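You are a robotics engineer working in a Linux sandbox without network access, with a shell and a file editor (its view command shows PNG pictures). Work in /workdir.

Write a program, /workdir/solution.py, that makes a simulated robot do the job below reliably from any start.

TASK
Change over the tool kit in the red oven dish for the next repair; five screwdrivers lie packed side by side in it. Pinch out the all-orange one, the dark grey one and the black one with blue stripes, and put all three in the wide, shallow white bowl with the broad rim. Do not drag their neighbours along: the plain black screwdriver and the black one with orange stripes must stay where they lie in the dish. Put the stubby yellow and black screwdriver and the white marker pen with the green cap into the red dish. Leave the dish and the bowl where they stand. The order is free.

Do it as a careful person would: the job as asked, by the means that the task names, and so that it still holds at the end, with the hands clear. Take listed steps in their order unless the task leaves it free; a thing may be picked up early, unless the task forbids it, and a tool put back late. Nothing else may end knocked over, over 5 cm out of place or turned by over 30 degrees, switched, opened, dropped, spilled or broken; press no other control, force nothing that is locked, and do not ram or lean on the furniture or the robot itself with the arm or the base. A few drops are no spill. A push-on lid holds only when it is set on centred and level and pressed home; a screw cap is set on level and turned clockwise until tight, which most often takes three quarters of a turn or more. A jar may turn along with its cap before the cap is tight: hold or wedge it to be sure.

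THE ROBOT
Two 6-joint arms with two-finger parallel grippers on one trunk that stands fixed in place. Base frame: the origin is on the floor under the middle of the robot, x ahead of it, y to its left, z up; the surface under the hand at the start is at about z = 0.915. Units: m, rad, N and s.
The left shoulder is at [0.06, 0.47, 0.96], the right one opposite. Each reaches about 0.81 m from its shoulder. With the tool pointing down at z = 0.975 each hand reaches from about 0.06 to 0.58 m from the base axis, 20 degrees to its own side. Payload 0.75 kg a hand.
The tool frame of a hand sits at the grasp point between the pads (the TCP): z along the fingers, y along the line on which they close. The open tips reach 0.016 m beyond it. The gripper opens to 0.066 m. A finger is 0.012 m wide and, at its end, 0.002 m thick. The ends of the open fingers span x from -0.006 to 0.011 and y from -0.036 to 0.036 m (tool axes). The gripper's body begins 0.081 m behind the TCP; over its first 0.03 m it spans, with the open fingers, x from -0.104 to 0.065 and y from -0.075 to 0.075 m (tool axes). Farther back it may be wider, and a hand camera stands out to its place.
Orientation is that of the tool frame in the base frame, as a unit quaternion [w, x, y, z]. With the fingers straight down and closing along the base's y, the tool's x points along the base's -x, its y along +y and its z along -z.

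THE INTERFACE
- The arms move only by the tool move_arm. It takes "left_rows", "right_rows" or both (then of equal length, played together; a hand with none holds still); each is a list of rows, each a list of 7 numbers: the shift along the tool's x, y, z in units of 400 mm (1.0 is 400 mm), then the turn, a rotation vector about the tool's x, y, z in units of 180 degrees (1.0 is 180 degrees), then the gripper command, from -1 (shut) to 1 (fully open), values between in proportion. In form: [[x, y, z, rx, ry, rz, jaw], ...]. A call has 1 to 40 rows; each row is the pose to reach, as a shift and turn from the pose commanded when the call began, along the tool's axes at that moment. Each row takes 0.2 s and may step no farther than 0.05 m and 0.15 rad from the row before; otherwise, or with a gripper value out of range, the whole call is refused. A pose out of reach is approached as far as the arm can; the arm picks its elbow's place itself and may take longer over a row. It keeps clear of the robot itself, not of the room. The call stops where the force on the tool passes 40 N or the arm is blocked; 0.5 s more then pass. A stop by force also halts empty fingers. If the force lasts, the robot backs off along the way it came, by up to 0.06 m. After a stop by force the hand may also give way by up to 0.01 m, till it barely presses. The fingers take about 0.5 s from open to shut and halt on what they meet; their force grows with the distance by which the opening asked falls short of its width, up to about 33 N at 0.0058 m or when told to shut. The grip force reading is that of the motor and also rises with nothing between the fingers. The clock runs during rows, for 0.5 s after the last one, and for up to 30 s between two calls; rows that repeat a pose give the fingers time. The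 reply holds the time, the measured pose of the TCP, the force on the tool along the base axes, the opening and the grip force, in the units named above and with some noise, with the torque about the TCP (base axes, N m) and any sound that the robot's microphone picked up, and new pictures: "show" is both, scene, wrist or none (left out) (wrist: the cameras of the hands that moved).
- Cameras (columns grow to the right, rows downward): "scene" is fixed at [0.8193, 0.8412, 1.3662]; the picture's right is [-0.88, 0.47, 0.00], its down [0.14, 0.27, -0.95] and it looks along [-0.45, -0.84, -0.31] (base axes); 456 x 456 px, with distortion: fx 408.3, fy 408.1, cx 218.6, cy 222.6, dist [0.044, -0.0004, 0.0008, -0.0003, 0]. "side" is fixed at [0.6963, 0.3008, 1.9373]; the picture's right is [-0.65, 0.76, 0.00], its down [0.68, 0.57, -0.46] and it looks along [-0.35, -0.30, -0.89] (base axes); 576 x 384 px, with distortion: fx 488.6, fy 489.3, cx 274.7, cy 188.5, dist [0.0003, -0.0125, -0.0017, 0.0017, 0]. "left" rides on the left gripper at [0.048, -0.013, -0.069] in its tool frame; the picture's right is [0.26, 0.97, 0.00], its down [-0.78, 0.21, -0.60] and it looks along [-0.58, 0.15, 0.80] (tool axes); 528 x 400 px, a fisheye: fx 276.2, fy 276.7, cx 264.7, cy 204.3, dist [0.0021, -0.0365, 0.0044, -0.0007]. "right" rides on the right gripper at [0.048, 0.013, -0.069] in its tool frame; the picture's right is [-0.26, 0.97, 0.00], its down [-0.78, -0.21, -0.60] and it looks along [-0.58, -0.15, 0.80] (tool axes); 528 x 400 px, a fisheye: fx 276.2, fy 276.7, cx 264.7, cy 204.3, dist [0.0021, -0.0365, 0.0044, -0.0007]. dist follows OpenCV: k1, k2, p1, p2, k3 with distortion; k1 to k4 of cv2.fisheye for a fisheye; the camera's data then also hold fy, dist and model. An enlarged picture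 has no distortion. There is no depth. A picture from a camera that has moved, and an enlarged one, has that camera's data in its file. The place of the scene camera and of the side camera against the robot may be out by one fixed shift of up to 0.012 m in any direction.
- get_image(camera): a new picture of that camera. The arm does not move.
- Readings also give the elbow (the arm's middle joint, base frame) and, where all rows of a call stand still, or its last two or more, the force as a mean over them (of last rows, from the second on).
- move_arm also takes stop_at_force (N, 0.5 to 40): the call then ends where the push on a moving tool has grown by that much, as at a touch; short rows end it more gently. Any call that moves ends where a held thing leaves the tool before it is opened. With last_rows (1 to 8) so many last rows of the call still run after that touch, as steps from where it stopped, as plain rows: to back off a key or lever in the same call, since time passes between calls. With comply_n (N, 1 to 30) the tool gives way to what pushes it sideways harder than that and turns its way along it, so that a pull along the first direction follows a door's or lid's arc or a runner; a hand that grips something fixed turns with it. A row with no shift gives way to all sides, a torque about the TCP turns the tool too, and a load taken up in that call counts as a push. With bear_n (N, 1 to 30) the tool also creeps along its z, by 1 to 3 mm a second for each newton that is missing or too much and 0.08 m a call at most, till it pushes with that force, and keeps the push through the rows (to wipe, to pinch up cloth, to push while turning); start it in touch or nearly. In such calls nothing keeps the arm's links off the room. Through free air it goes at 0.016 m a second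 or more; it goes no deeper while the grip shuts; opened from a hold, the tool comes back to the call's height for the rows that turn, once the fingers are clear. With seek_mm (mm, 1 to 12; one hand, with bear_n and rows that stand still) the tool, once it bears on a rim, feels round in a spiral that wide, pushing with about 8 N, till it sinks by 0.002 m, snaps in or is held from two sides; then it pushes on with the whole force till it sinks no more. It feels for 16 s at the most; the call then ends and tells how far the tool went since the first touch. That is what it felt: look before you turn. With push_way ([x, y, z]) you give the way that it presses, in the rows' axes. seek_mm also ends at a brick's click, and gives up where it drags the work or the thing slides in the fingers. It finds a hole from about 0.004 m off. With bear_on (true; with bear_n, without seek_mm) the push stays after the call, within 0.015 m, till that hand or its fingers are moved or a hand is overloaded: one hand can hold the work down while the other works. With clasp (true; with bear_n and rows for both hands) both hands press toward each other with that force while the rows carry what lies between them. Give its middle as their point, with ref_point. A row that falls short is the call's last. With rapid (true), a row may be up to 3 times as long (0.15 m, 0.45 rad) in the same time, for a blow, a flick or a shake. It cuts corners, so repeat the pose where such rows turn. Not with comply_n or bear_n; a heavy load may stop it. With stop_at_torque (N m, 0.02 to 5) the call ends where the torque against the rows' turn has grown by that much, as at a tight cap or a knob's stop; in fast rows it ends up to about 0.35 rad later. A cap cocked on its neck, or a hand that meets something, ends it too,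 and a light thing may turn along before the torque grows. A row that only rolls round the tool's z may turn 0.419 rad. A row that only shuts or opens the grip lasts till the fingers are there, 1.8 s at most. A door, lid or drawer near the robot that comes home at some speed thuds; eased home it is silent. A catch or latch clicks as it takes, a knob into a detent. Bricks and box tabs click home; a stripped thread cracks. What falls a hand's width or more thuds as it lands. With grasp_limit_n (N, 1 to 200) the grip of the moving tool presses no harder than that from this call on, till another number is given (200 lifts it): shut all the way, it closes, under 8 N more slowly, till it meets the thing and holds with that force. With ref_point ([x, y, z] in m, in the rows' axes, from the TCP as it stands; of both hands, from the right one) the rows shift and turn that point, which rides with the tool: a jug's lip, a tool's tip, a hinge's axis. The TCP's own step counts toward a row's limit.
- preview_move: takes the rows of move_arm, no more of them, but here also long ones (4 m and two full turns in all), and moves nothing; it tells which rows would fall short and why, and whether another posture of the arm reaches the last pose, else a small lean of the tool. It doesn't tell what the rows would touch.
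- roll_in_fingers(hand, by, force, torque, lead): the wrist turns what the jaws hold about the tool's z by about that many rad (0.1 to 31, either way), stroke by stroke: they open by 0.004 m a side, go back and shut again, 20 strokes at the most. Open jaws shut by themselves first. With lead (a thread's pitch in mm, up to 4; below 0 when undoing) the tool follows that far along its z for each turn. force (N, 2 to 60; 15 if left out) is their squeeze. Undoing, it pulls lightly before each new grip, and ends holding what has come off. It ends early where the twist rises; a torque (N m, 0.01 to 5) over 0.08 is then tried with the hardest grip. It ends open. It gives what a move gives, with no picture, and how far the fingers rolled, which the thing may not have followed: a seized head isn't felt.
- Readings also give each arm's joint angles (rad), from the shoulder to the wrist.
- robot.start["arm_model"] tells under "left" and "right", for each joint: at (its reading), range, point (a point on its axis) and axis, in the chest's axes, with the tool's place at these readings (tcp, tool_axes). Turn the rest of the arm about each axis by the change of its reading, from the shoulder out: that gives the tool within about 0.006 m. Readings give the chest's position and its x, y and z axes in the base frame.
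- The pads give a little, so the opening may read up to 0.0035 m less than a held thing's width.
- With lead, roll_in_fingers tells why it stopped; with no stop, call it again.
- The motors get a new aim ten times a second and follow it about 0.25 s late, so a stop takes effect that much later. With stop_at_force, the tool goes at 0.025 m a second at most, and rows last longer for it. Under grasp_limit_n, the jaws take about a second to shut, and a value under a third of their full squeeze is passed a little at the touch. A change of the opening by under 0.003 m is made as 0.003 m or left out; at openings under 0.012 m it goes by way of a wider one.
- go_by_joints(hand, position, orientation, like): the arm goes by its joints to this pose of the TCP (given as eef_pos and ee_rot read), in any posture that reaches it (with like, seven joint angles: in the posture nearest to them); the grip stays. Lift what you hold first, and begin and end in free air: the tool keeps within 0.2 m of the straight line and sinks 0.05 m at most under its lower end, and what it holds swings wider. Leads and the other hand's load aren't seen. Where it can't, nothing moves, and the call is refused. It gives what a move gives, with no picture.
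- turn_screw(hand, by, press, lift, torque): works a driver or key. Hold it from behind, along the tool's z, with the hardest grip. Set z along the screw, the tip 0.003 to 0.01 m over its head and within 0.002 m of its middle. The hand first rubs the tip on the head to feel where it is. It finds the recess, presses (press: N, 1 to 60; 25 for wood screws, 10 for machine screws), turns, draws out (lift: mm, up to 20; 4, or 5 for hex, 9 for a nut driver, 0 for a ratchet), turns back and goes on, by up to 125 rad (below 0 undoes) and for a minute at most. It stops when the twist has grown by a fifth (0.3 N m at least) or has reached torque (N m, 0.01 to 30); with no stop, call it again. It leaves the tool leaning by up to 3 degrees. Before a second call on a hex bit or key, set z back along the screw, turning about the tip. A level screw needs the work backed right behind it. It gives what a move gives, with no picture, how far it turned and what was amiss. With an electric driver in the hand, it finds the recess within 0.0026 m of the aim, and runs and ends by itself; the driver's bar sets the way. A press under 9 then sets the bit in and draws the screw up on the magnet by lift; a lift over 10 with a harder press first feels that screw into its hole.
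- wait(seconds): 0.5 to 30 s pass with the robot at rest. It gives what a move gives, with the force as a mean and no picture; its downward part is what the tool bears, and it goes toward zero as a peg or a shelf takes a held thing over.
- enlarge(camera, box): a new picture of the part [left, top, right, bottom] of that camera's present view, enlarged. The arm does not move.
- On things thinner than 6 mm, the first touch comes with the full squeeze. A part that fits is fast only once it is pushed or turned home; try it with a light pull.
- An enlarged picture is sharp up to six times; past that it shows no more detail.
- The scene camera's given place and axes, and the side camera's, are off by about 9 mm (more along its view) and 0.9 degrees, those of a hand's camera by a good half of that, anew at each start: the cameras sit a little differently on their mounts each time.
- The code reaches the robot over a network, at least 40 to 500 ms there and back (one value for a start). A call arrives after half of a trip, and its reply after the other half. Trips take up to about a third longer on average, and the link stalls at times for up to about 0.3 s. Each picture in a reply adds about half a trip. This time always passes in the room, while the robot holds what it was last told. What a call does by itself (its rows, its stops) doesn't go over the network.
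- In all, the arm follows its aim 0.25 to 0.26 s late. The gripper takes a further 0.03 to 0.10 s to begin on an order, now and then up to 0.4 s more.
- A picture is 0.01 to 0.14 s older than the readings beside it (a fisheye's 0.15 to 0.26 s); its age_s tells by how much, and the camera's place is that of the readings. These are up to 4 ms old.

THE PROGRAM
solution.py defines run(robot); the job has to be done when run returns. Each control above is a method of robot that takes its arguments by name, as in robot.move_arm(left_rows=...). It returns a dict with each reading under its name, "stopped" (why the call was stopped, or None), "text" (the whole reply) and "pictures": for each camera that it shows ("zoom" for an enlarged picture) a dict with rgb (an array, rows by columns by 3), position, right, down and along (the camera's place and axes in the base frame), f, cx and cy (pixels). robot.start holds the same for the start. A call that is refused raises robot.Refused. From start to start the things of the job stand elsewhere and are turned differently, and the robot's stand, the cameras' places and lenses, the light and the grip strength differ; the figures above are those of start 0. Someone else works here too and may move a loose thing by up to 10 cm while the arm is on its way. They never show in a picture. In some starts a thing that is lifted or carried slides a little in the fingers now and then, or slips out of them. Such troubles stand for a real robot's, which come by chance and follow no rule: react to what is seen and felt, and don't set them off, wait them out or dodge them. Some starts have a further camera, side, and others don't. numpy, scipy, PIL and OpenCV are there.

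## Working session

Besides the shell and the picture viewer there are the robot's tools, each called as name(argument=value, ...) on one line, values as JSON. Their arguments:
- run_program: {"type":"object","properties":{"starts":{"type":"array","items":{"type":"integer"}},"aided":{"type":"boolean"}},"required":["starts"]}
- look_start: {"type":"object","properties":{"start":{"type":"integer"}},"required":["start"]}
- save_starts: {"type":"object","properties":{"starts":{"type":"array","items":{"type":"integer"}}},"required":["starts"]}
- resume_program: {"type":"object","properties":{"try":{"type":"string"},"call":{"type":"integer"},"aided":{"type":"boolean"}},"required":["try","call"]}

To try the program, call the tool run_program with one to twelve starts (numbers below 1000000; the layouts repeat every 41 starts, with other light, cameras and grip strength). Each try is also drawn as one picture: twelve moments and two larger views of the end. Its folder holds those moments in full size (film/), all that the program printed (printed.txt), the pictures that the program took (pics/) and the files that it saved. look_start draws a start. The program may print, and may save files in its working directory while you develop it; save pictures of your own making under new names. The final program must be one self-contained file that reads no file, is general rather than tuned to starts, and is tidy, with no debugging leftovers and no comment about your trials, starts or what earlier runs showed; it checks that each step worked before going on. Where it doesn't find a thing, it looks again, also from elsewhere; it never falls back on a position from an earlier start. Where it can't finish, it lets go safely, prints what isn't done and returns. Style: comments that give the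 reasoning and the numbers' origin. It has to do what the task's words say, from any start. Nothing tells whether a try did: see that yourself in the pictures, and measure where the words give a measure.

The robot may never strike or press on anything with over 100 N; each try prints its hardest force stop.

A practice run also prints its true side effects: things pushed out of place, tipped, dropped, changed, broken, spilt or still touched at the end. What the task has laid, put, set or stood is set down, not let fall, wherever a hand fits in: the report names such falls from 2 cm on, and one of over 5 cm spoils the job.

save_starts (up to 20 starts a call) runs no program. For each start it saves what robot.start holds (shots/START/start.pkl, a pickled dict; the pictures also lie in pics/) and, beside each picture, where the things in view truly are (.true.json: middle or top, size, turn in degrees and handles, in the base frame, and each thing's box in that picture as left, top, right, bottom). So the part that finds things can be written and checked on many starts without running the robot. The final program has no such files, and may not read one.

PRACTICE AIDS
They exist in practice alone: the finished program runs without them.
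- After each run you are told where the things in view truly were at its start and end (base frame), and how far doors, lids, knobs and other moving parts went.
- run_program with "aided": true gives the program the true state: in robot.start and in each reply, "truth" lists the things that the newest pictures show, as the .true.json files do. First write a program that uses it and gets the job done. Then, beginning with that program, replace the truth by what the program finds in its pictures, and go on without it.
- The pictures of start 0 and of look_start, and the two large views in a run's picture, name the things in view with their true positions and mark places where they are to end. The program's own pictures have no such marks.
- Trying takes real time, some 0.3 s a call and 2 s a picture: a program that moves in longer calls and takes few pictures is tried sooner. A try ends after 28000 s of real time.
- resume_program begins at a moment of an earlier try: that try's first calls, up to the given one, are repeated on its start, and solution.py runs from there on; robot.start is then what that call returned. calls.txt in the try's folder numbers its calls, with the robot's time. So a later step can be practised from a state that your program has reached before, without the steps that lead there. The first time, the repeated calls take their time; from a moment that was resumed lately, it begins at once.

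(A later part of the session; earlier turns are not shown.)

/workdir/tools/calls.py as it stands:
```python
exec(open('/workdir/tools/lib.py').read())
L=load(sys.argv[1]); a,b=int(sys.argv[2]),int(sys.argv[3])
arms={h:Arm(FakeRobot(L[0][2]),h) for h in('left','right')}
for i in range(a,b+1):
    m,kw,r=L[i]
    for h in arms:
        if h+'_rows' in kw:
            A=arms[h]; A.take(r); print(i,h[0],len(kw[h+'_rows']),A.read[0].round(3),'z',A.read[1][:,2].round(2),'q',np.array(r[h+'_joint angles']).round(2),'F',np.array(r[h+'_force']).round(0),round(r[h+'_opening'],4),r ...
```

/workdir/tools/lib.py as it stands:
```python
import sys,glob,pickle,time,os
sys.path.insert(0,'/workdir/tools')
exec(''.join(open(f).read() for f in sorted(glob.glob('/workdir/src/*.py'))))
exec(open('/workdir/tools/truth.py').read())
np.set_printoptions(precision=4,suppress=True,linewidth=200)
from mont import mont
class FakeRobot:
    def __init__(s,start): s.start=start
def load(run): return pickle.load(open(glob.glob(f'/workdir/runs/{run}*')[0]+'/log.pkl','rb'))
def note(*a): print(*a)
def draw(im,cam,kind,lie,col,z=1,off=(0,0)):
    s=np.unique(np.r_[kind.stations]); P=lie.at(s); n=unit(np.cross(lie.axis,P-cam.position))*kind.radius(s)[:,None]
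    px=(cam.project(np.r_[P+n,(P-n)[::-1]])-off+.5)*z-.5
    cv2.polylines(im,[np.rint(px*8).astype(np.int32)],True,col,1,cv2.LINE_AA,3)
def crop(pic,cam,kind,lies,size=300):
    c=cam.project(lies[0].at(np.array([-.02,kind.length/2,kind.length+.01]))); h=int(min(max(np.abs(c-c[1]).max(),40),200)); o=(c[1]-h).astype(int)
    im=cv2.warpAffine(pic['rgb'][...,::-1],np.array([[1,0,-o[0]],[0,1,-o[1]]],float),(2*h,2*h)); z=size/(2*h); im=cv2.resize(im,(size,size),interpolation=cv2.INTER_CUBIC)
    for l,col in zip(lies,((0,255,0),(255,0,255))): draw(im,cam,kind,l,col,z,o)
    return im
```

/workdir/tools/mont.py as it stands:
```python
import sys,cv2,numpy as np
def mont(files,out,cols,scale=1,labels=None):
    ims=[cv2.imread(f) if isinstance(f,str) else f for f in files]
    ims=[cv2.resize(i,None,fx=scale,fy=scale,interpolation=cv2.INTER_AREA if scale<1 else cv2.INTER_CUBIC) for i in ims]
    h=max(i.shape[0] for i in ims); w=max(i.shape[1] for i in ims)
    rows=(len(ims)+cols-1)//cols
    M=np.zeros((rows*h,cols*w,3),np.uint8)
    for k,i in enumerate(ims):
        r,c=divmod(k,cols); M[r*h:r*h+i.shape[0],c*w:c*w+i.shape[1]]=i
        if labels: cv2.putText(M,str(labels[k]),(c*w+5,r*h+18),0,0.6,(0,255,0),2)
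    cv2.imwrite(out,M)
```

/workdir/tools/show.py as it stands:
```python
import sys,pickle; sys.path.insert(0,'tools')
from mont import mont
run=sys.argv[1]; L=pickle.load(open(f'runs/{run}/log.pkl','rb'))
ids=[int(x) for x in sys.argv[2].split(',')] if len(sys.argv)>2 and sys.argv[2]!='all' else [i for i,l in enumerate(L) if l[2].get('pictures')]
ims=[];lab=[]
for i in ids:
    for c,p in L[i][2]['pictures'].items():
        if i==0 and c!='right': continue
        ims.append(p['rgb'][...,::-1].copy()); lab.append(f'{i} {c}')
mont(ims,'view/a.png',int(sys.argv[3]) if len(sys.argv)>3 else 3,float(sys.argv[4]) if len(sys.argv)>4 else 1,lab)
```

View /workdir/view/a.png

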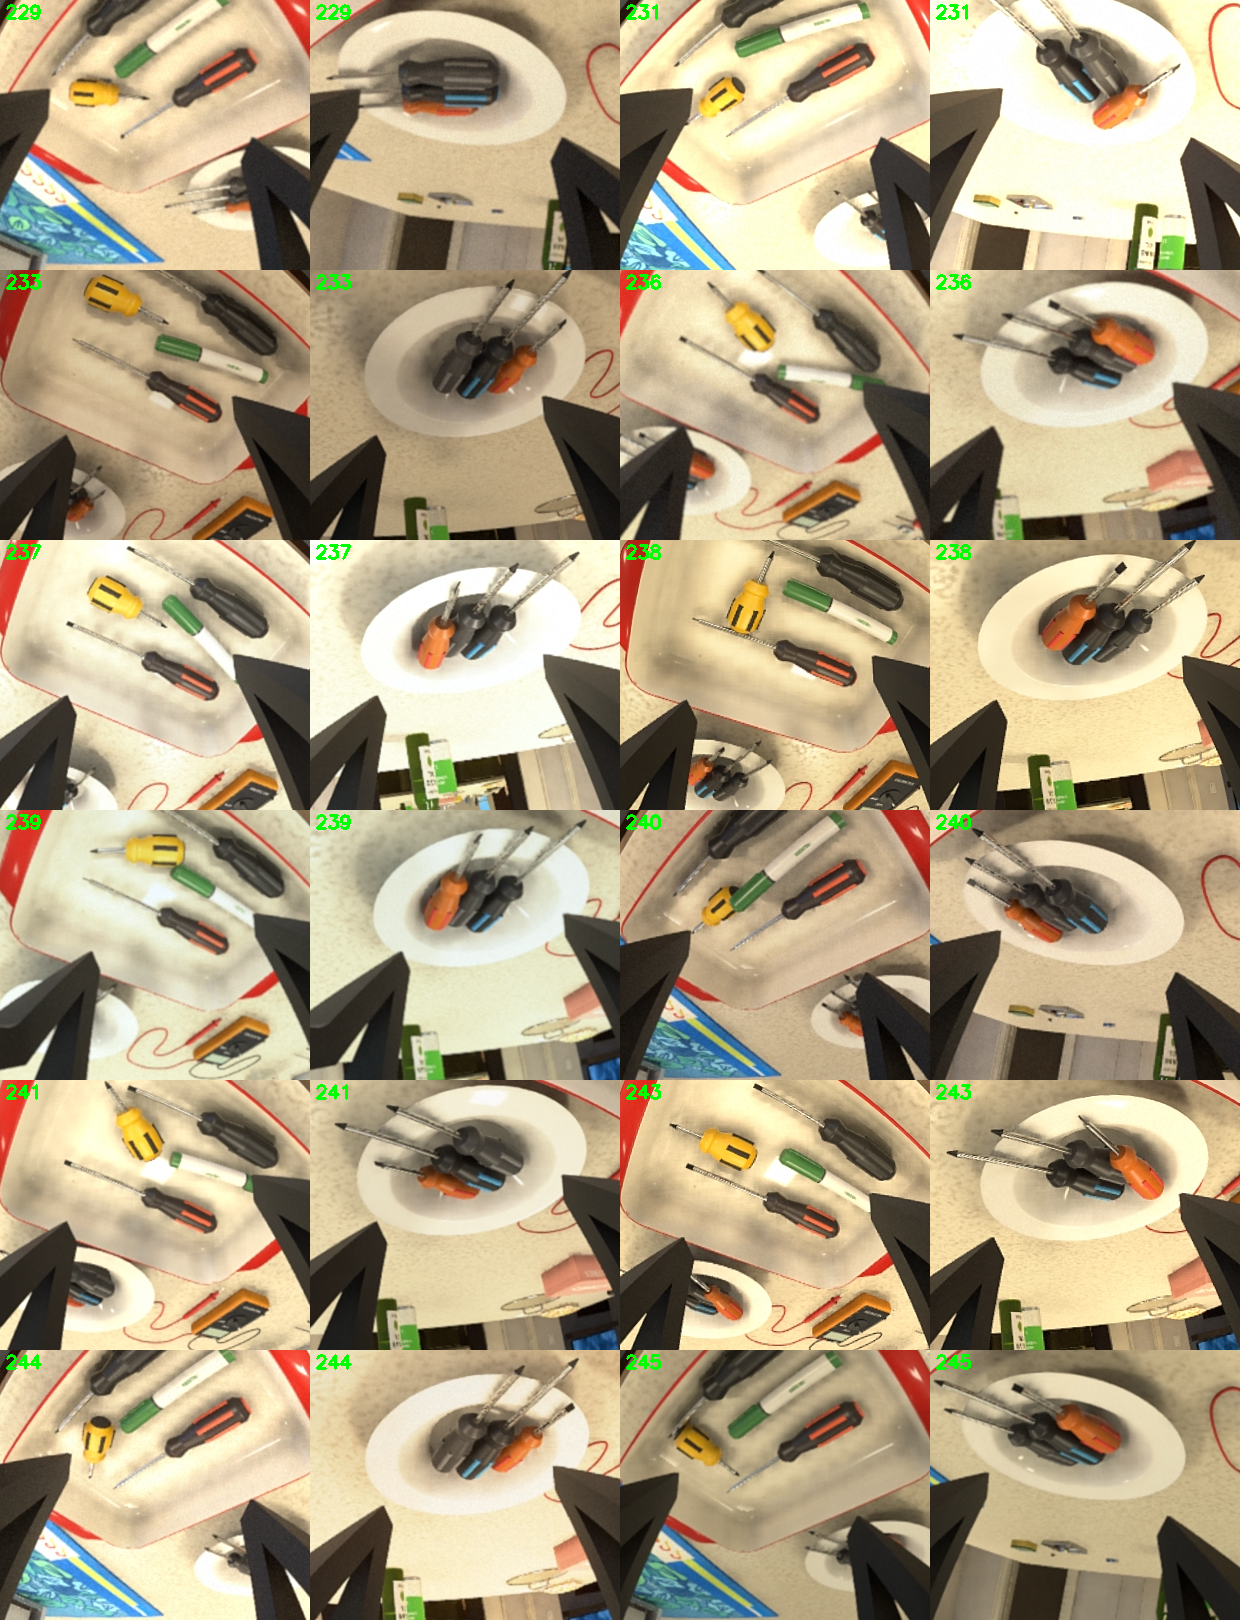

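```bash
cd /workdir && sh() { awk -v a=$2 -v b=$3 '$1>=a && $1<=b' runs/021_start$1/notes.txt | grep -v " seek " | sed 's/err=\[[^]]*\]//' | cut -c1-230; echo; }; sh 240 95 118; sh 231 5 24; python tools/calls.py 021_start231 14 21 | cut -c1-150; sh 229 46 64; python tools/calls.py 021_start243 69 75 | cut -c1-250
```

```text
 95 look r z=1.106  lost=[] rims 0.59 0.43 bowl[-1  0] strip 0.75[1 2 0] black 0.52[ 3 -5  0] stubby 0.69[-2  1  0]
 95 == plan pen left 1.1657 [ 1.   -0.    0.09] [-0.064  0.     0.004] [-0.07  0.06 -1.  ] [1.73 0.01 1.2  0.07]
 98 look l z=1.036  lost=[] rims 0.00 0.00 bowl[-1  0] pen 0.68[6 0 1]
 98 again True 1.0857 [-1.  -8.5  1. ]
101 look l z=0.965  lost=[] rims 0.00 0.00 bowl[-1  0] pen 0.61[11  3  0]
101 again True 1.1429 [ 3.3 -4.7 -1. ]
103 at grasp [-1.2 -1.   2. ] F 16.4000
105 shut 0.0154 0.0170 30.2000
107 release 0.9600 [0.3528 0.0331 0.9416] [ 0.   -0.09 -1.  ] [ 0.94 -0.04  1.34 -2.5 ]
110 look l z=1.055  lost=[] rims 0.31 0.23 bowl[-1  0] strip 0.58[-1  2  0] HELD[-3  1 -3] slope 4 tilt 6
110 inhand 0 0.0000 [-1.   0.  -0.6]
110 release 2.1668 [0.3558 0.0304 0.9411] [ 0.   -0.09 -1.  ] [ 0.89 -0.04  1.37 -2.51]
114 at release [-0.  -1.7  7.6] F 16.3000

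  6 look l z=1.187  lost=['pen', 'black', 'grey', 'stubby'] rims 0.70 0.53 bowl[3 0] blue 0.51[ 2  2 -2] strip 0.58[ 3  1 -2] orange 0.51[ 2  0 -2]
  8 look l z=1.139  lost=['pen', 'stubby'] rims 0.39 0.68 bowl[ 2 -1]
 10 look l z=1.139  lost=['pen'] rims 0.36 0.72 bowl[ 1 -1]
 12 look l z=1.191  lost=['pen'] rims 0.51 0.76 bowl[ 1 -1] blue 0.42[ 4  2 -2] black 0.46[ 2 -1 -2]
 12 == plan blue left 10.4527 [-0.97  0.   -0.26] [0.116 0.    0.041] [ 0.48  0.26 -0.84] [0.66 0.57 1.47 0.46]
 14 look l z=1.032  lost=[] rims 0.27 0.20 bowl[ 1 -1] blue 0.37[ 1  4 -3] strip 0.38[ 3  2 -2] orange 0.32[ 0  0 -2] grey 0.17[12  1 -2] black 0.23[ 7  0 -2]
 14 again True 5.9141 [ 1.9  2.1 -0.9]
 18 look l z=0.977  lost=[] rims 0.00 0.22 bowl[ 1 -1]
 18 again False 5.9276 [-0.1  0.   0. ]
 20 at grasp [ 1.2 -0.8 10.9] F 21.7000
 22 shut 0.0000 0.0052 25.8000
 24 SETBACK the fingers missed the black screwdriver with blue stripes.

14 l 1 [0.388 0.073 1.032] z [ 0.48  0.26 -0.84] q [ 1.09  0.54  0.    0.99 -0.58  1.61 -0.48] F [-9. 18. -5.] 0.0659  []
15 l 4 [0.447 0.052 1.015] z [ 0.53  0.19 -0.82] q [ 1.02  0.69  0.    0.8  -0.59  1.52 -0.51] F [-13.  20.  -5.] 0.0168  []
16 l 3 [0.444 0.056 0.972] z [ 0.47  0.25 -0.85] q [ 1.01  0.74  0.    0.82 -0.56  1.53 -0.51] F [-11.  18.  -4.] 0.0168  []
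17 l 1 [0.448 0.052 0.978] z [ 0.49  0.24 -0.84] q [ 1.01  0.75  0.    0.79 -0.57  1.54 -0.52] F [ 0. -1.  4.] 0.0168  []
18 l 1 [0.449 0.052 0.977] z [ 0.49  0.24 -0.84] q [ 1.01  0.75  0.    0.79 -0.57  1.53 -0.52] F [ 3. -6.  4.] 0.0168  []
19 l 4 [0.449 0.05  0.951] z [ 0.5   0.24 -0.83] q [ 1.02  0.76  0.    0.87 -0.59  1.46 -0.46] F [  6. -14.  18.] 0.0162  []
20 l 2 [0.449 0.05  0.951] z [ 0.5   0.23 -0.83] q [ 1.02  0.76  0.    0.88 -0.58  1.45 -0.46] F [ 2. -9. 22.] 0.016  []
21 l 1 [0.449 0.05  0.951] z [ 0.5   0.23 -0.83] q [ 1.02  0.76  0.    0.88 -0.58  1.45 -0.46] F [-4.  2. 17.] 0.0158  []
 47 look r z=1.082  lost=[] rims 0.22 0.82 bowl[-1 -1] blue 0.55[-2 -1 -1] grey 0.27[-1 -2  3] stubby 0.77[-4  1 -2]
 47 == plan orange right 8.8105 [ 0.91 -0.   -0.42] [-0.088  0.     0.05 ] [-0.01  0.42 -0.91] [ 1.43  0.36  0.9  -0.92]
 49 look r z=1.042  lost=[] rims 0.31 0.00 bowl[-1 -1] strip 0.74[-1  1 -1] orange 0.68[0 1 0] black 0.48[ 5 -3  1]
 49 again True 12.4965 [-0.2 -2.  -0.7]
 52 look r z=0.973  lost=[] rims 0.12 0.00 bowl[ 0 -1] orange 0.64[-1  1  0]
 52 again True 7.9759 [0.3 0.4 0.7]
 53 at grasp [-1.   0.4  0.8] F 6.5000
 54 shut 0.0040 0.0052 33.0000
 56 release 13.6478 [ 0.6017 -0.0952  0.969 ] [ 0.59  0.   -0.81] [ 0.65 -0.46  1.07 -0.16]
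 58 look r z=1.085  lost=[] rims 0.00 0.24 bowl[ 0 -1] blue 0.28[ 0 -1  2] grey 0.28[ 1  0 -1] stubby 0.80[-2  3 -2] HELD[-1  3  1] slope 3 tilt 57
 58 inhand 0 0.0000 [ 21.8  -0.  -10.1]
 58 release 20.4515 [ 0.6053 -0.093   0.9697] [ 0.48  0.09 -0.87] [ 0.49 -0.25  1.17 -0.25]
 62 at release [ 2.3 -2.1  5.1] F 19.2000

69 r 3 [ 0.616 -0.102  1.004] z [ 0.6   0.13 -0.79] q [ 0.66  0.8   0.    0.66 -0.3   1.09  2.76] F [-21. -16.  -5.] 0.0042  []
70 r 5 [ 0.624 -0.1    0.969] z [ 0.6   0.11 -0.79] q [ 0.66  0.85  0.    0.67 -0.34  1.04  2.8 ] F [4. 4. 6.] 0.0042  []
71 r 1 [ 0.624 -0.099  0.967] z [ 0.6   0.11 -0.79] q [ 0.67  0.85  0.    0.68 -0.34  1.04  2.8 ] F [-12.  -9.  -5.] 0.0174  []
72 r 4 [ 0.614 -0.104  0.994] z [ 0.59  0.1  -0.8 ] q [ 0.67  0.8   0.    0.67 -0.33  1.1   2.78] F [27. 21.  4.] 0.0174  []
73 r 2 [ 0.614 -0.104  1.016] z [ 0.62  0.12 -0.77] q [ 0.67  0.77  0.    0.68 -0.34  1.08  2.79] F [-12.  -9.  -1.] 0.0174 stopped in row 2 (right hand): the force on the tool passed its limit at 40 N (the readings are from after the stop); the comm
74 r 1 [ 0.62  -0.102  1.021] z [ 0.65  0.14 -0.75] q [ 0.67  0.77  0.    0.68 -0.35  1.05  2.8 ] F [10. 10.  0.] 0.0174  ['stops so far: 1, the hardest at 40 N']
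75 r 1 [ 0.615 -0.105  1.03 ] z [ 0.64  0.13 -0.75] q [ 0.67  0.75  0.    0.68 -0.34  1.08  2.79] F [29. 23.  6.] 0.0658  ['stops so far: 1, the hardest at 40 N']
```

```bash
cd /workdir && python tools/cap.py 021 >/dev/null; python tools/show.py 021_start231 12,14,18 3 1; cp view/a.png view/b.png;  python tools/show.py 021_start240 95,110,121 3 1; python - <<'E'
import cv2,numpy as np
cv2.imwrite('/workdir/view/a.png',np.vstack([cv2.imread('/workdir/view/b.png'),cv2.imread('/workdir/view/a.png')]))
E
grep " look " runs/021_start240/notes.txt | tail -3 | cut -c1-200; grep "^ 8[0-9] \|^ 9[0-2] " runs/021_start240/notes.txt | cut -c1-200
```

```text
121 look l z=1.103 err=[ 5 25 29  2  4  0] lost=[] rims 0.63 0.62 bowl[0 0] strip 0.74[3 1 0] black 0.54[ 2 -1  0] stubby 0.53[ 4 -1  0] pen 0.53[-1  4 -4]
123 look l z=1.128 err=[ 5 26 28  2  4  0] lost=[] rims 0.66 0.66 bowl[0 0] strip 0.74[3 1 0] black 0.57[ 3 -1 -1] stubby 0.62[3 0 0] pen 0.57[  4   6 -12]
125 look l z=1.078 err=[-9 29 28  2  6  0] lost=[] rims 0.23 0.92 bowl[0 0] blue 0.29[ 2  0 -1] orange 0.40[ 2 -1  0]
 80 look r z=0.969 err=[ 26 -25  46   4   7   4] lost=[] rims 0.00 0.00 bowl[-3 -1] stubby 0.65[-3  2 -2]
 80 again True 4.0470 [0.2 0.5 0.5]
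 81 at grasp [-0.8  1.9 -1.2] F 4.6000
 82 shut 0.0043 0.0052 29.4000
 84 release 0.9600 [ 0.3555 -0.1184  0.9471] [-0.    0.09 -1.  ] [1.3  0.02 1.26 2.44]
 86 look r z=1.069 err=[42 13 60 -1  8  3] lost=[] rims 0.27 0.19 bowl[-3 -1] HELD[-5  0 -4] slope -0 tilt 22
 86 inhand 0 1.7189 [-2.7  0.  -3.3]
 86 release 1.2110 [ 0.3554 -0.1151  0.9462] [-0.    0.06 -1.  ] [ 1.27 -0.    1.29  2.47]
 89 at release [-1.2  1.  -0.8] F 5.6000
```

View /workdir/view/a.png

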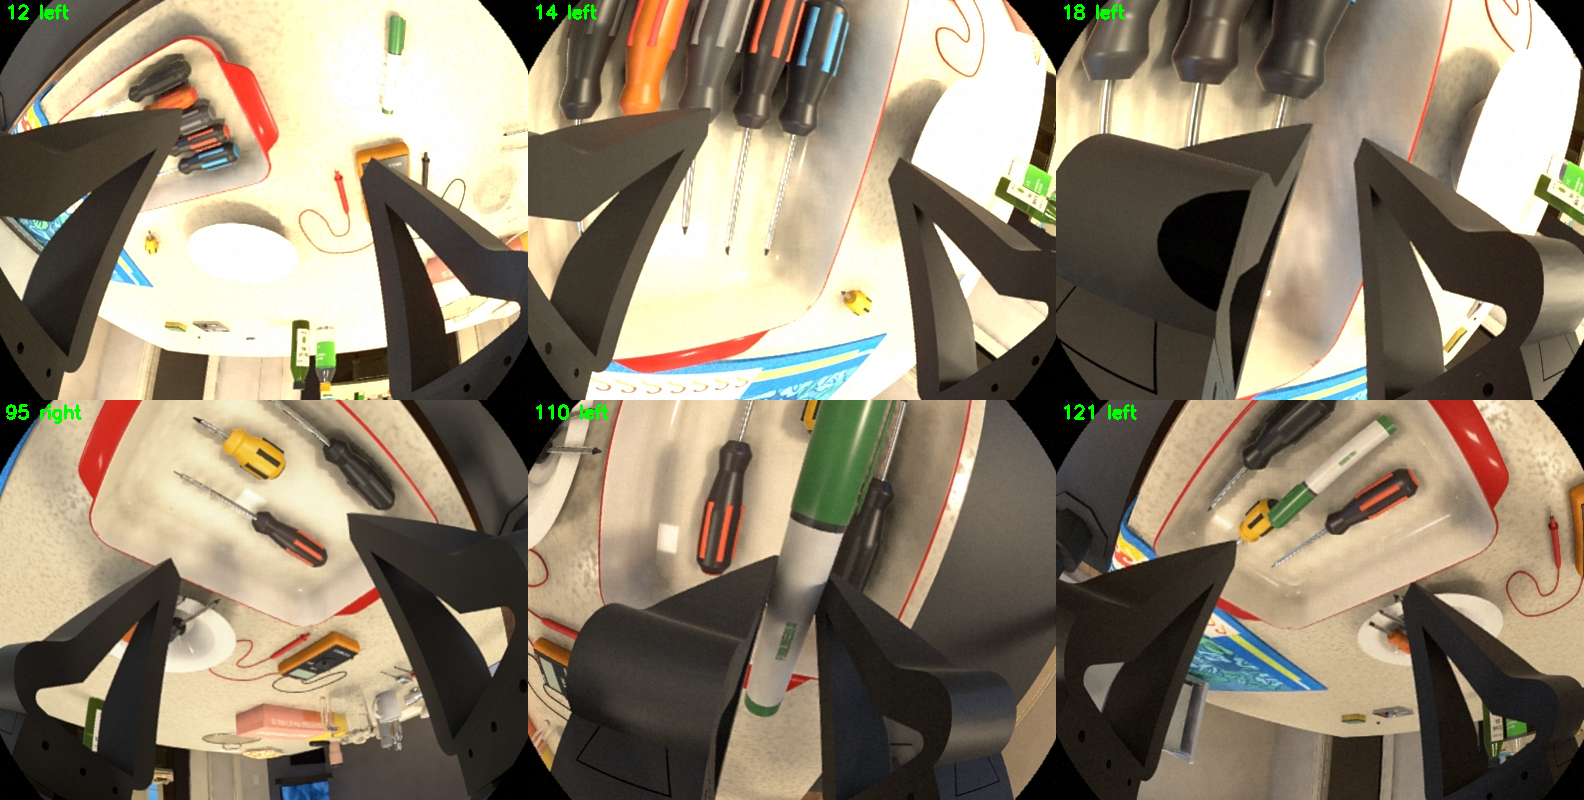

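```bash
cd /workdir && ls && wc -l src/*.py && cat tools/build.sh && cat src/a_head.py
```

```text
__pycache__
keep
pics
runs
shots
solution.py
src
start0
tools
view
  143 src/a_head.py
  142 src/b_view.py
  225 src/d_arm.py
  294 src/e_plan.py
  369 src/f_find.py
  302 src/g_scene.py
  304 src/h_job.py
 1779 total
#!/bin/sh
# build.sh [extra dev files...] : src/*.py (+ extras) -> solution.py
cd /workdir && cat src/*.py "$@" | python -c "
import sys; open('solution.py','w').write(sys.stdin.read().rstrip()+'\n')"
python -m py_compile solution.py && wc -l solution.py
"""Change over the tool kit in the red oven dish."""
from contextlib import contextmanager
from copy import copy
from dataclasses import dataclass
from functools import partial

import cv2
import numpy as np
from scipy.interpolate import interp1d
from scipy.spatial import ConvexHull
from scipy.spatial.transform import Rotation, Slerp

# ----------------------------------------------------------------------------------------------
# The things.  All sizes (m) are the things' own, measured on enlarged pictures of them.
# ----------------------------------------------------------------------------------------------

TOP = 0.915                         # the work top, as the robot's description gives it
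DISH_HALF = np.array([0.1463, 0.1063])      # inner edge of the red rim: half length, half width
DISH_CORNER = 0.032                 # corner radius of that edge
DISH_RIM = TOP + 0.060
DISH_FLOOR = TOP + 0.006
BOWL_RADIUS = 0.114
BOWL_RIM = TOP + 0.045
BOWL_PROFILE = ([0.049, 0.082, BOWL_RADIUS], [TOP + 0.008, TOP + 0.0405, BOWL_RIM])  # radius, z


@dataclass(frozen=True)
class Kind:
    """A round, long thing.  Stations run along its axis from the butt (0) to the tip."""
    name: str
    paint: str          # colour of the handle, or of the pen's cap
    mark: str           # colour of the ribs, or of the pen's plug
    stations: tuple
    radii: tuple
    height: float       # of the axis, when it lies on something flat
    balance: float      # station of the centre of mass
    grips: tuple        # (station, cost) of the places where it can be pinched

    @property
    def length(self):
        return self.stations[-1]

    def radius(self, station):
        return np.interp(station, self.stations, self.radii)


def screwdriver(name, paint, mark, length, handle, radius, packed=True):
    # All handles have one outline: butt, ribbed grip, waist and collar; then comes the shaft.
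    # The grip has six sides, and lies level on one of them.
    along = handle * np.array([0, 0.10, 0.55, 0.78, 0.90, 1.0])
    across = radius * np.array([0.65, 1, 1, 0.68, 0.85, 0.5])
    # Packed handles lie 4 to 6 mm apart, but the shafts 30 mm: just ahead of the collar the
    # fingers touch no neighbour.  The waist and the ribs are second best.
    grips = ((handle + 0.016, 0), (handle + 0.022, 1.5), (0.76 * handle, 4), (0.48 * handle, 5),
             (0.22 * handle, 5)) if packed else ((0.38 * handle, 0), (handle + 0.017, 4))
    return Kind(name, paint, mark, (*along, handle + 1e-4, length), (*across, 0.0026, 0.0026),
                np.cos(np.pi / 6) * radius, 0.35 * handle + 0.16 * length, grips)


ORANGE = screwdriver("all-orange screwdriver", "orange", "orange", 0.140, 0.085, 0.014)
GREY = screwdriver("dark grey screwdriver", "dark", None, 0.170, 0.095, 0.015)
BLUE = screwdriver("black screwdriver with blue stripes", "dark", "blue", 0.200, 0.100, 0.016)
BLACK = screwdriver("plain black screwdriver", "dark", None, 0.170, 0.095, 0.015)
STRIPED = screwdriver("black screwdriver with orange stripes", "dark", "orange",
                      0.195, 0.100, 0.014)
STUBBY = screwdriver("stubby screwdriver", "yellow", "dim", 0.090, 0.055, 0.016, packed=False)
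PEN = Kind("marker pen", "green", "green", (0, 0.0865, 0.0885, 0.135),
           (0.0085, 0.0085, 0.009, 0.009), 0.009, 0.070, ((0.068, 0), (0.048, 2), (0.028, 5)))

TO_BOWL = (BLUE, GREY, ORANGE)      # the longest first, while the bowl is still empty
TO_DISH = (STUBBY, PEN)
TO_STAY = (BLACK, STRIPED)


@dataclass
class Lie:
    """How a thing lies: the middle of its butt end, and the unit vector from there to its tip."""
    butt: np.ndarray
    axis: np.ndarray

    def at(self, station):
        return self.butt + np.multiply.outer(station, self.axis)


# ----------------------------------------------------------------------------------------------
# Geometry
# ----------------------------------------------------------------------------------------------

UP = np.array([0.0, 0.0, 1.0])
DOWNWARD = np.diag([-1.0, 1.0, -1.0])       # the tool's axes with the fingers straight down


def unit(v):
    return v / (np.linalg.norm(v, axis=-1, keepdims=True) + 1e-12)


def ramp(x, zero, one):
    return np.clip((x - zero) / (one - zero), 0, 1)


def wrap(angle):
    return (angle + np.pi) % (2 * np.pi) - np.pi


def turn(rotvec):
    return Rotation.from_rotvec(rotvec).as_matrix()


def rotvec(matrix):
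    return Rotation.from_matrix(matrix).as_rotvec()


def euler(order, *angles):
    return Rotation.from_euler(order, np.stack(np.broadcast_arrays(*angles), -1)).as_matrix()


def direction(heading, slope=0.0):
    heading, slope = np.broadcast_arrays(heading, slope)
    return np.stack([np.cos(heading) * np.cos(slope), np.sin(heading) * np.cos(slope),
                     np.sin(slope)], -1)


def heading_of(v):
    return np.arctan2(v[..., 1], v[..., 0])


def grid(*axes):
    """Every combination of the values, as one flat array for each axis."""
    return [a.ravel() for a in np.meshgrid(*axes, indexing="ij")]


def in_dish_axes(dish, xy):
    """Points along and across the dish, which stands at dish = (x, y, heading)."""
    c, s = np.cos(dish[2]), np.sin(dish[2])
    return (xy[..., :2] - dish[:2]) @ np.array([[c, -s], [s, c]])


def outside_rim(dish, xy):
    """Distance of points from the inner edge of the dish's rim; below 0 inside."""
    q = np.abs(in_dish_axes(dish, xy)) - DISH_HALF + DISH_CORNER
    return np.linalg.norm(np.maximum(q, 0), axis=-1) + np.minimum(q.max(-1), 0) - DISH_CORNER
```

```bash
cd /workdir && cat src/e_plan.py
```

```text
# ----------------------------------------------------------------------------------------------
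# Planning: where the hand fits, and where a thing comes to rest
# ----------------------------------------------------------------------------------------------

def surface(dish, bowl, things, xy, thinner=0.0):
    """Height at these places of the top, the dish, the bowl, or a thing that lies there."""
    # The dish's wall leans out by 12 mm and is 4 mm thick; a handle juts 29 mm from each end.
    xy, out = xy[..., :2], outside_rim(dish, xy)
    along, across = np.moveaxis(np.abs(in_dish_axes(dish, xy)), -1, 0)
    handle = (along < DISH_HALF[0] + 0.029) & (across < 0.068)
    wall = np.interp(out, [-0.018, -0.011, 0], [DISH_FLOOR, DISH_FLOOR + 0.007, DISH_RIM])
    well = np.interp(np.linalg.norm(xy - bowl, axis=-1), *BOWL_PROFILE, right=TOP)
    height = np.maximum(np.where((out < 0.004) | handle, wall, TOP), well)
    for kind, lie in things.items():
        flat, offset = lie.axis[:2], xy - lie.butt[:2]
        station = offset @ flat / max(flat @ flat, 0.05)
        radius = np.maximum(kind.radius(station) - thinner, 0)
        rise = radius ** 2 - (offset @ unit(flat[::-1] * [1, -1])) ** 2
        crest = lie.butt[2] + station * lie.axis[2] + np.sqrt(np.abs(rise))
        covered = (rise > 0) & (station > 0) & (station < kind.length)
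        height = np.where(covered, np.maximum(height, crest), height)
    return height


def floor_under(height_at, kind, middle, heading, count, degrees, spare=0.0):
    """Stations counted from the centre of mass at middle, and the lowest the axis can be at each.

    The underside is probed at its corners and so many more stations, and at these angles from
    straight down.
    """
    station = np.union1d(kind.stations, np.linspace(0, kind.length, count))
    ahead, radius = station - kind.balance, kind.radius(station)[:, None]
    angle = np.radians(degrees)
    along, aside = (direction(heading + a)[:, None, None] for a in (0, np.pi / 2))
    points = (middle[:, None, None] + ahead[:, None, None] * along
              + ((radius + spare) * np.sin(angle))[..., None] * aside)
    return ahead, (height_at(points) + np.minimum(radius * np.cos(angle), kind.height)).max(-1)


def level_at(ahead, floor, slope):
    """Height of the centre of mass at which a thing, lowered at this slope, first touches.

    ahead are stations counted from that centre, floor the lowest that the axis can be at each.
    """
    return (floor - np.multiply.outer(np.tan(slope), ahead)).max(-1)


def settle(ahead, floor):
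    """The slope at which the centre of mass gets lowest, and its height then."""
    slopes = np.radians(np.arange(-24, 25, 2))
    levels = np.stack([level_at(ahead, floor, slope) for slope in slopes], -1)
    return slopes[levels.argmin(-1)], levels.min(-1)


class Relief:
    """The height of all that is known to stand on the top, in a square round some place."""
    CELL = 0.001
    HALF = 0.27
    MARGINS = (-3, 0, 2, 4, 7, 11, 16)      # mm

    def __init__(self, centre, height_at):
        self.corner = centre[:2] - self.HALF
        line = np.arange(0, 2 * self.HALF, self.CELL)
        xy = self.corner + np.stack(np.meshgrid(line, line, indexing="ij"), -1)
        self.height = height_at(xy).astype(np.float32)
        self.grown = []
        for margin in self.MARGINS:
            disc = cv2.getStructuringElement(cv2.MORPH_ELLIPSE, (2 * abs(margin) + 1,) * 2)
            outer, spread = (np.maximum, cv2.dilate) if margin > 0 else (np.minimum, cv2.erode)
            self.grown.append(outer(self.height + margin * 0.001, spread(self.height, disc)))

    def cells(self, points):
        index = np.clip(np.rint((points[..., :2] - self.corner) / self.CELL).astype(int),
                        0, len(self.height) - 1)
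        return index[..., 0], index[..., 1]

    def height_at(self, points):
        return self.height[self.cells(points)]

    def room(self, points):
        """How many of the margins each point keeps; 0 if it is deep inside something."""
        cells = self.cells(points)
        return sum(points[..., 2] > grown[cells] for grown in self.grown)


FINGER_SKIN = np.concatenate([FINGER[:4] + share * (FINGER[4:] - FINGER[:4])
                              for share in (0, 0.12, 0.25, 0.4, 0.6, 0.8, 1)])
FINGER_SKIN = np.concatenate([FINGER_SKIN, (FINGER_SKIN[1::4] + FINGER_SKIN[3::4]) / 2])


def crowding(relief, position, axes, opening):
    """Cost of how near the hand comes to other things in each pose.

    The fingertips are placed to about 2 mm; farther back the hand's unknown lean adds to that.
    """
    cost = 0
    for points, prices in ((fingers(FINGER_SKIN, opening), (70, 18, 5, 1, 0, 0, 0, 0)),
                           (fingers(KNUCKLE, opening), (200, 90, 30, 12, 5, 2, 0.5, 0)),
                           (HAND, (300, 120, 60, 25, 10, 4, 1, 0))):
        placed = position[:, None] + points @ axes.swapaxes(1, 2)
        price = np.array(prices)[relief.room(placed)]
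        cost = cost + price.max(1) + price.mean(1)
    return cost


def strain_cost(arm, position, axes):
    """Cost of how hard each pose is for the arm; one like a pose that has failed is shunned."""
    strain = np.maximum(arm.strain(position, axes), arm.strain(position + 0.015 * UP, axes))
    cost = np.where(strain < 1, 10 * strain ** 2, np.inf)
    for snag in arm.snags:
        cost += 12 * ((np.linalg.norm(position - snag.position, axis=1) < 0.03)
                      & (np.linalg.norm(rotvec(axes @ snag.axes.T), axis=1) < 0.3))
    return cost


def thing_axes(heading, slope, roll):
    """Axes whose x is the thing's axis and whose z is up, rolled about the thing."""
    return euler("ZYX", heading, -slope, roll)


@dataclass
class Hold:
    """A thing in the fingers: its axes (see thing_axes) and its butt, in the tool's axes."""
    axes: np.ndarray
    butt: np.ndarray
    width: float        # of the thing between the pads

    def tool_pose(self, butt, axes):
        tool = axes @ self.axes.T
        return butt - tool @ self.butt, tool

    def lie(self, position, axes):
        return Lie(position + axes @ self.butt, axes @ self.axes[:, 0])

    def gap(self, kind, points):
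        """Least distance from the thing's surface to these points (tool axes)."""
        q = (points - self.butt) @ self.axes
        beyond = q[:, 0] - np.clip(q[:, 0], 0, kind.length)
        aside = np.hypot(q[:, 1], q[:, 2]) - kind.radius(q[:, 0])
        return np.where(beyond == 0, aside, np.hypot(beyond, np.maximum(aside, 0))).min()


def make_hold(kind, station, pitch, flipped, share):
    """The fingers lean toward the butt by pitch; the camera is over the tip unless flipped."""
    tool = euler("YZ", pitch, np.pi * (not flipped)) @ DOWNWARD
    # At its full share the axis is pinched 9 mm above the fingertips, or as deep as leaves them
    # 2.5 mm over the floor.
    depth = min(0.009, (kind.height - 0.0025 - 0.005 * abs(np.sin(pitch))) / np.cos(pitch))
    pinch = np.array([PADS[0], 0, 0.016 - share * depth])
    width = 2 * kind.radius(station + np.array([-0.008, 0, 0.008])).max()
    return Hold(tool.T, pinch - station * tool.T[:, 0], width)


@dataclass
class Spots:
    """Ways to set a thing down: where its butt is and its axes at the release, with a cost."""
    butt: np.ndarray
    axes: np.ndarray
    cost: np.ndarray


def spots_from(relief, kind, middle, heading, cost, spare, keep=260):
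    """Let the thing settle at each place, and list releases at and near that resting pose."""
    probes = (relief.height_at, kind, middle, heading, 36, [-80, -55, -28, 0, 28, 55, 80])
    ahead, floor = floor_under(*probes)
    slope, level = settle(ahead, floor)
    wide = floor_under(*probes, spare)[1]
    cost = cost + 1000 * (level - level.min()) + 200 * (level_at(ahead, wide, slope) - level)
    best = np.argsort(cost)[:keep]
    i, tip, lift, roll = grid(best, np.radians([-15, -10, -5, 0, 5]), [0.002, 0.008],
                              np.radians(np.arange(-30, 31, 10)))
    release = level_at(ahead, floor[i], slope[i] + tip) + lift
    axes = thing_axes(heading[i], slope[i] + tip, roll)
    butt = np.c_[middle[i, :2], release] - kind.balance * axes[:, :, 0]
    sink = release - level[i]
    return Spots(butt, axes, cost[i] + 250 * sink + 15000 * sink ** 2 + 3 * roll ** 2)


def bowl_spots(relief, kind, bowl, aside, waiting):
    """The handle goes down into the well, as far across as leaves least of the shaft outside.

    The hand needs 9 cm round the places of the things that are waiting to be fetched from the top,
    so the shaft should not jut out toward them.
    """
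    heading, back, side = grid(np.radians(np.arange(0, 360, 10)), np.arange(0.02, 0.061, 0.01),
                               np.arange(-0.04, 0.041, 0.01))
    middle = (np.r_[bowl, 0] + (kind.balance - back)[:, None] * direction(heading)
              + side[:, None] * direction(heading + np.pi / 2))
    tip = middle + (kind.length - kind.balance) * direction(heading)
    cost = 100 * (0.06 - back) + 100 * np.abs(np.abs(side) - aside)
    for place in waiting:
        cost += 30 * ramp(np.linalg.norm((tip - place)[:, :2], axis=1), 0.09, 0.04)
    return spots_from(relief, kind, middle, heading, cost, 0.002, keep=1000)


def dish_spots(relief, kind, dish, source):
    """Flat on the dish's floor, in the half nearer the source; the other is for the next thing."""
    heading, along, across = grid(dish[2] + np.radians(np.arange(0, 360, 15)),
                                  np.arange(-0.11, 0.111, 0.02), np.arange(-0.075, 0.076, 0.0125))
    middle = (np.r_[dish[:2], 0] + along[:, None] * direction(dish[2])
              + across[:, None] * direction(dish[2] + np.pi / 2))
    cost = 40 * np.abs(along - 0.06 * np.sign(in_dish_axes(dish, source)[0]))
    return spots_from(relief, kind, middle, heading, cost, 0.016, keep=400)


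@dataclass
class Move:
    """A pose of the tool at which it takes a thing or lets go of it, with the fingers this open."""
    cost: float
    position: np.ndarray = None
    axes: np.ndarray = None
    opening: float = None
    hold: Hold = None


def best_release(arm, relief, hold, spots, planned=None):
    """The cheapest of the spots for this hold; a release that was planned before is kept to."""
    position, axes = hold.tool_pose(spots.butt, spots.axes)
    span = np.linalg.norm(position - arm.hand * axes[:, :, 2] - arm.shoulder, axis=1)
    near = np.flatnonzero(span < arm.upper + arm.fore + 0.01)
    if not len(near):
        return Move(np.inf)
    cost = spots.cost[near] + strain_cost(arm, position[near], axes[near])
    if planned:
        cost += (5 * np.linalg.norm(rotvec(axes[near] @ planned.axes.T), axis=1)
                 + 30 * np.linalg.norm(position[near] - planned.position, axis=1))
    order = np.argsort(cost)[:1500]
    near, opening = near[order], hold.width + 0.012
    cost = cost[order] + crowding(relief, position[near], axes[near], opening)
    best = near[cost.argmin()]
    return Move(cost.min(), position[best], axes[best], opening, hold)


def best_grasp(arm, relief, hold, lie):
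    """The cheapest roll about the thing, and opening, with which to take it in this hold."""
    roll, spare = grid(np.radians(np.arange(-36, 37, 6)), [0.010, 0.006, 0.003, 0.001])
    position, axes = hold.tool_pose(
        lie.butt, thing_axes(heading_of(lie.axis), np.arcsin(lie.axis[2]), roll))
    opening = hold.width + 2 * spare
    cost = (np.interp(spare, [0.001, 0.003, 0.006, 0.010], [12, 6, 1.5, 0]) + 8 * roll ** 2
            + strain_cost(arm, position, axes))
    # The camera sees the pads 30 degrees off the fingers; at a flat angle it measures less well.
    cost += 14 * ramp(-axes[:, 2] @ direction(np.pi, np.radians(60)), np.cos(0.65), np.cos(1.2))
    if np.isfinite(cost.min()):
        cost = cost + crowding(relief, position, axes, opening)
    best = cost.argmin()
    return Move(cost[best], position[best], axes[best], opening[best], hold)


def way_out(arm, relief, kind, lie):
    """The shift that brings a thing just pinched on the top out from under a rim or a handle."""
    heading, way = grid(np.arange(16) * np.pi / 8, np.arange(0, 0.07, 0.006))
    shift = way[:, None] * direction(heading)
    station, side = grid(np.linspace(0, kind.length, 30), [-1, 0, 1])
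    over = lie.at(station) + np.outer(side * kind.radius(station), np.cross(UP, lie.axis))
    over[:, 2] = TOP + 0.03         # lower than anything juts out
    caught = (relief.room(over + shift[:, None]) < 4).any(1)
    if not caught[0]:
        return shift[0]
    position, axes = arm.pose[0] + shift, np.tile(arm.pose[1], (len(shift), 1, 1))
    return shift[(100 * caught + 500 * way + strain_cost(arm, position, axes)
                  + crowding(relief, position + 0.005 * UP, axes, arm.opening)).argmin()]


def grasps(arm, relief, kind, lie):
    """The best grasp for each way to hold the thing."""
    for station, price in kind.grips:
        for pitch, flipped in zip(*grid(np.radians(np.arange(-45, 46, 5)), [False, True])):
            options = []
            for share, shallow in ((1, 0), (0.6, 4)):
                hold = make_hold(kind, station, pitch, flipped, share)
                # Only the pads may touch the thing: not the camera, nor a finger's flank.
                # That must still be so if they come down 5 mm nearer to the handle than planned.
                amiss = make_hold(kind, station - 0.005, pitch, flipped, share)
                if (hold.gap(kind, HAND) > 0.010
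                        and amiss.gap(kind, fingers(FINGER_SKIN, amiss.width)) > -0.001):
                    options.append(best_grasp(arm, relief, hold, lie))
                    options[-1].cost += price + shallow + 3 * pitch ** 2
            if options:
                yield min(options, key=lambda move: move.cost)


def best_transfer(arms, source, kind, lie, goal, spots):
    """The arm and grasp that cost least with their release; source and goal are Reliefs."""
    least, best = np.inf, (None, None)
    if len(spots.cost):
        options = [(grasp, arm) for arm in arms for grasp in grasps(arm, source, kind, lie)]
        for grasp, arm in sorted(options, key=lambda option: option[0].cost):
            if grasp.cost + spots.cost.min() >= least:
                break
            cost = grasp.cost + best_release(arm, goal, grasp.hold, spots).cost
            if cost < least:
                least, best = cost, (arm, grasp)
    return best
```

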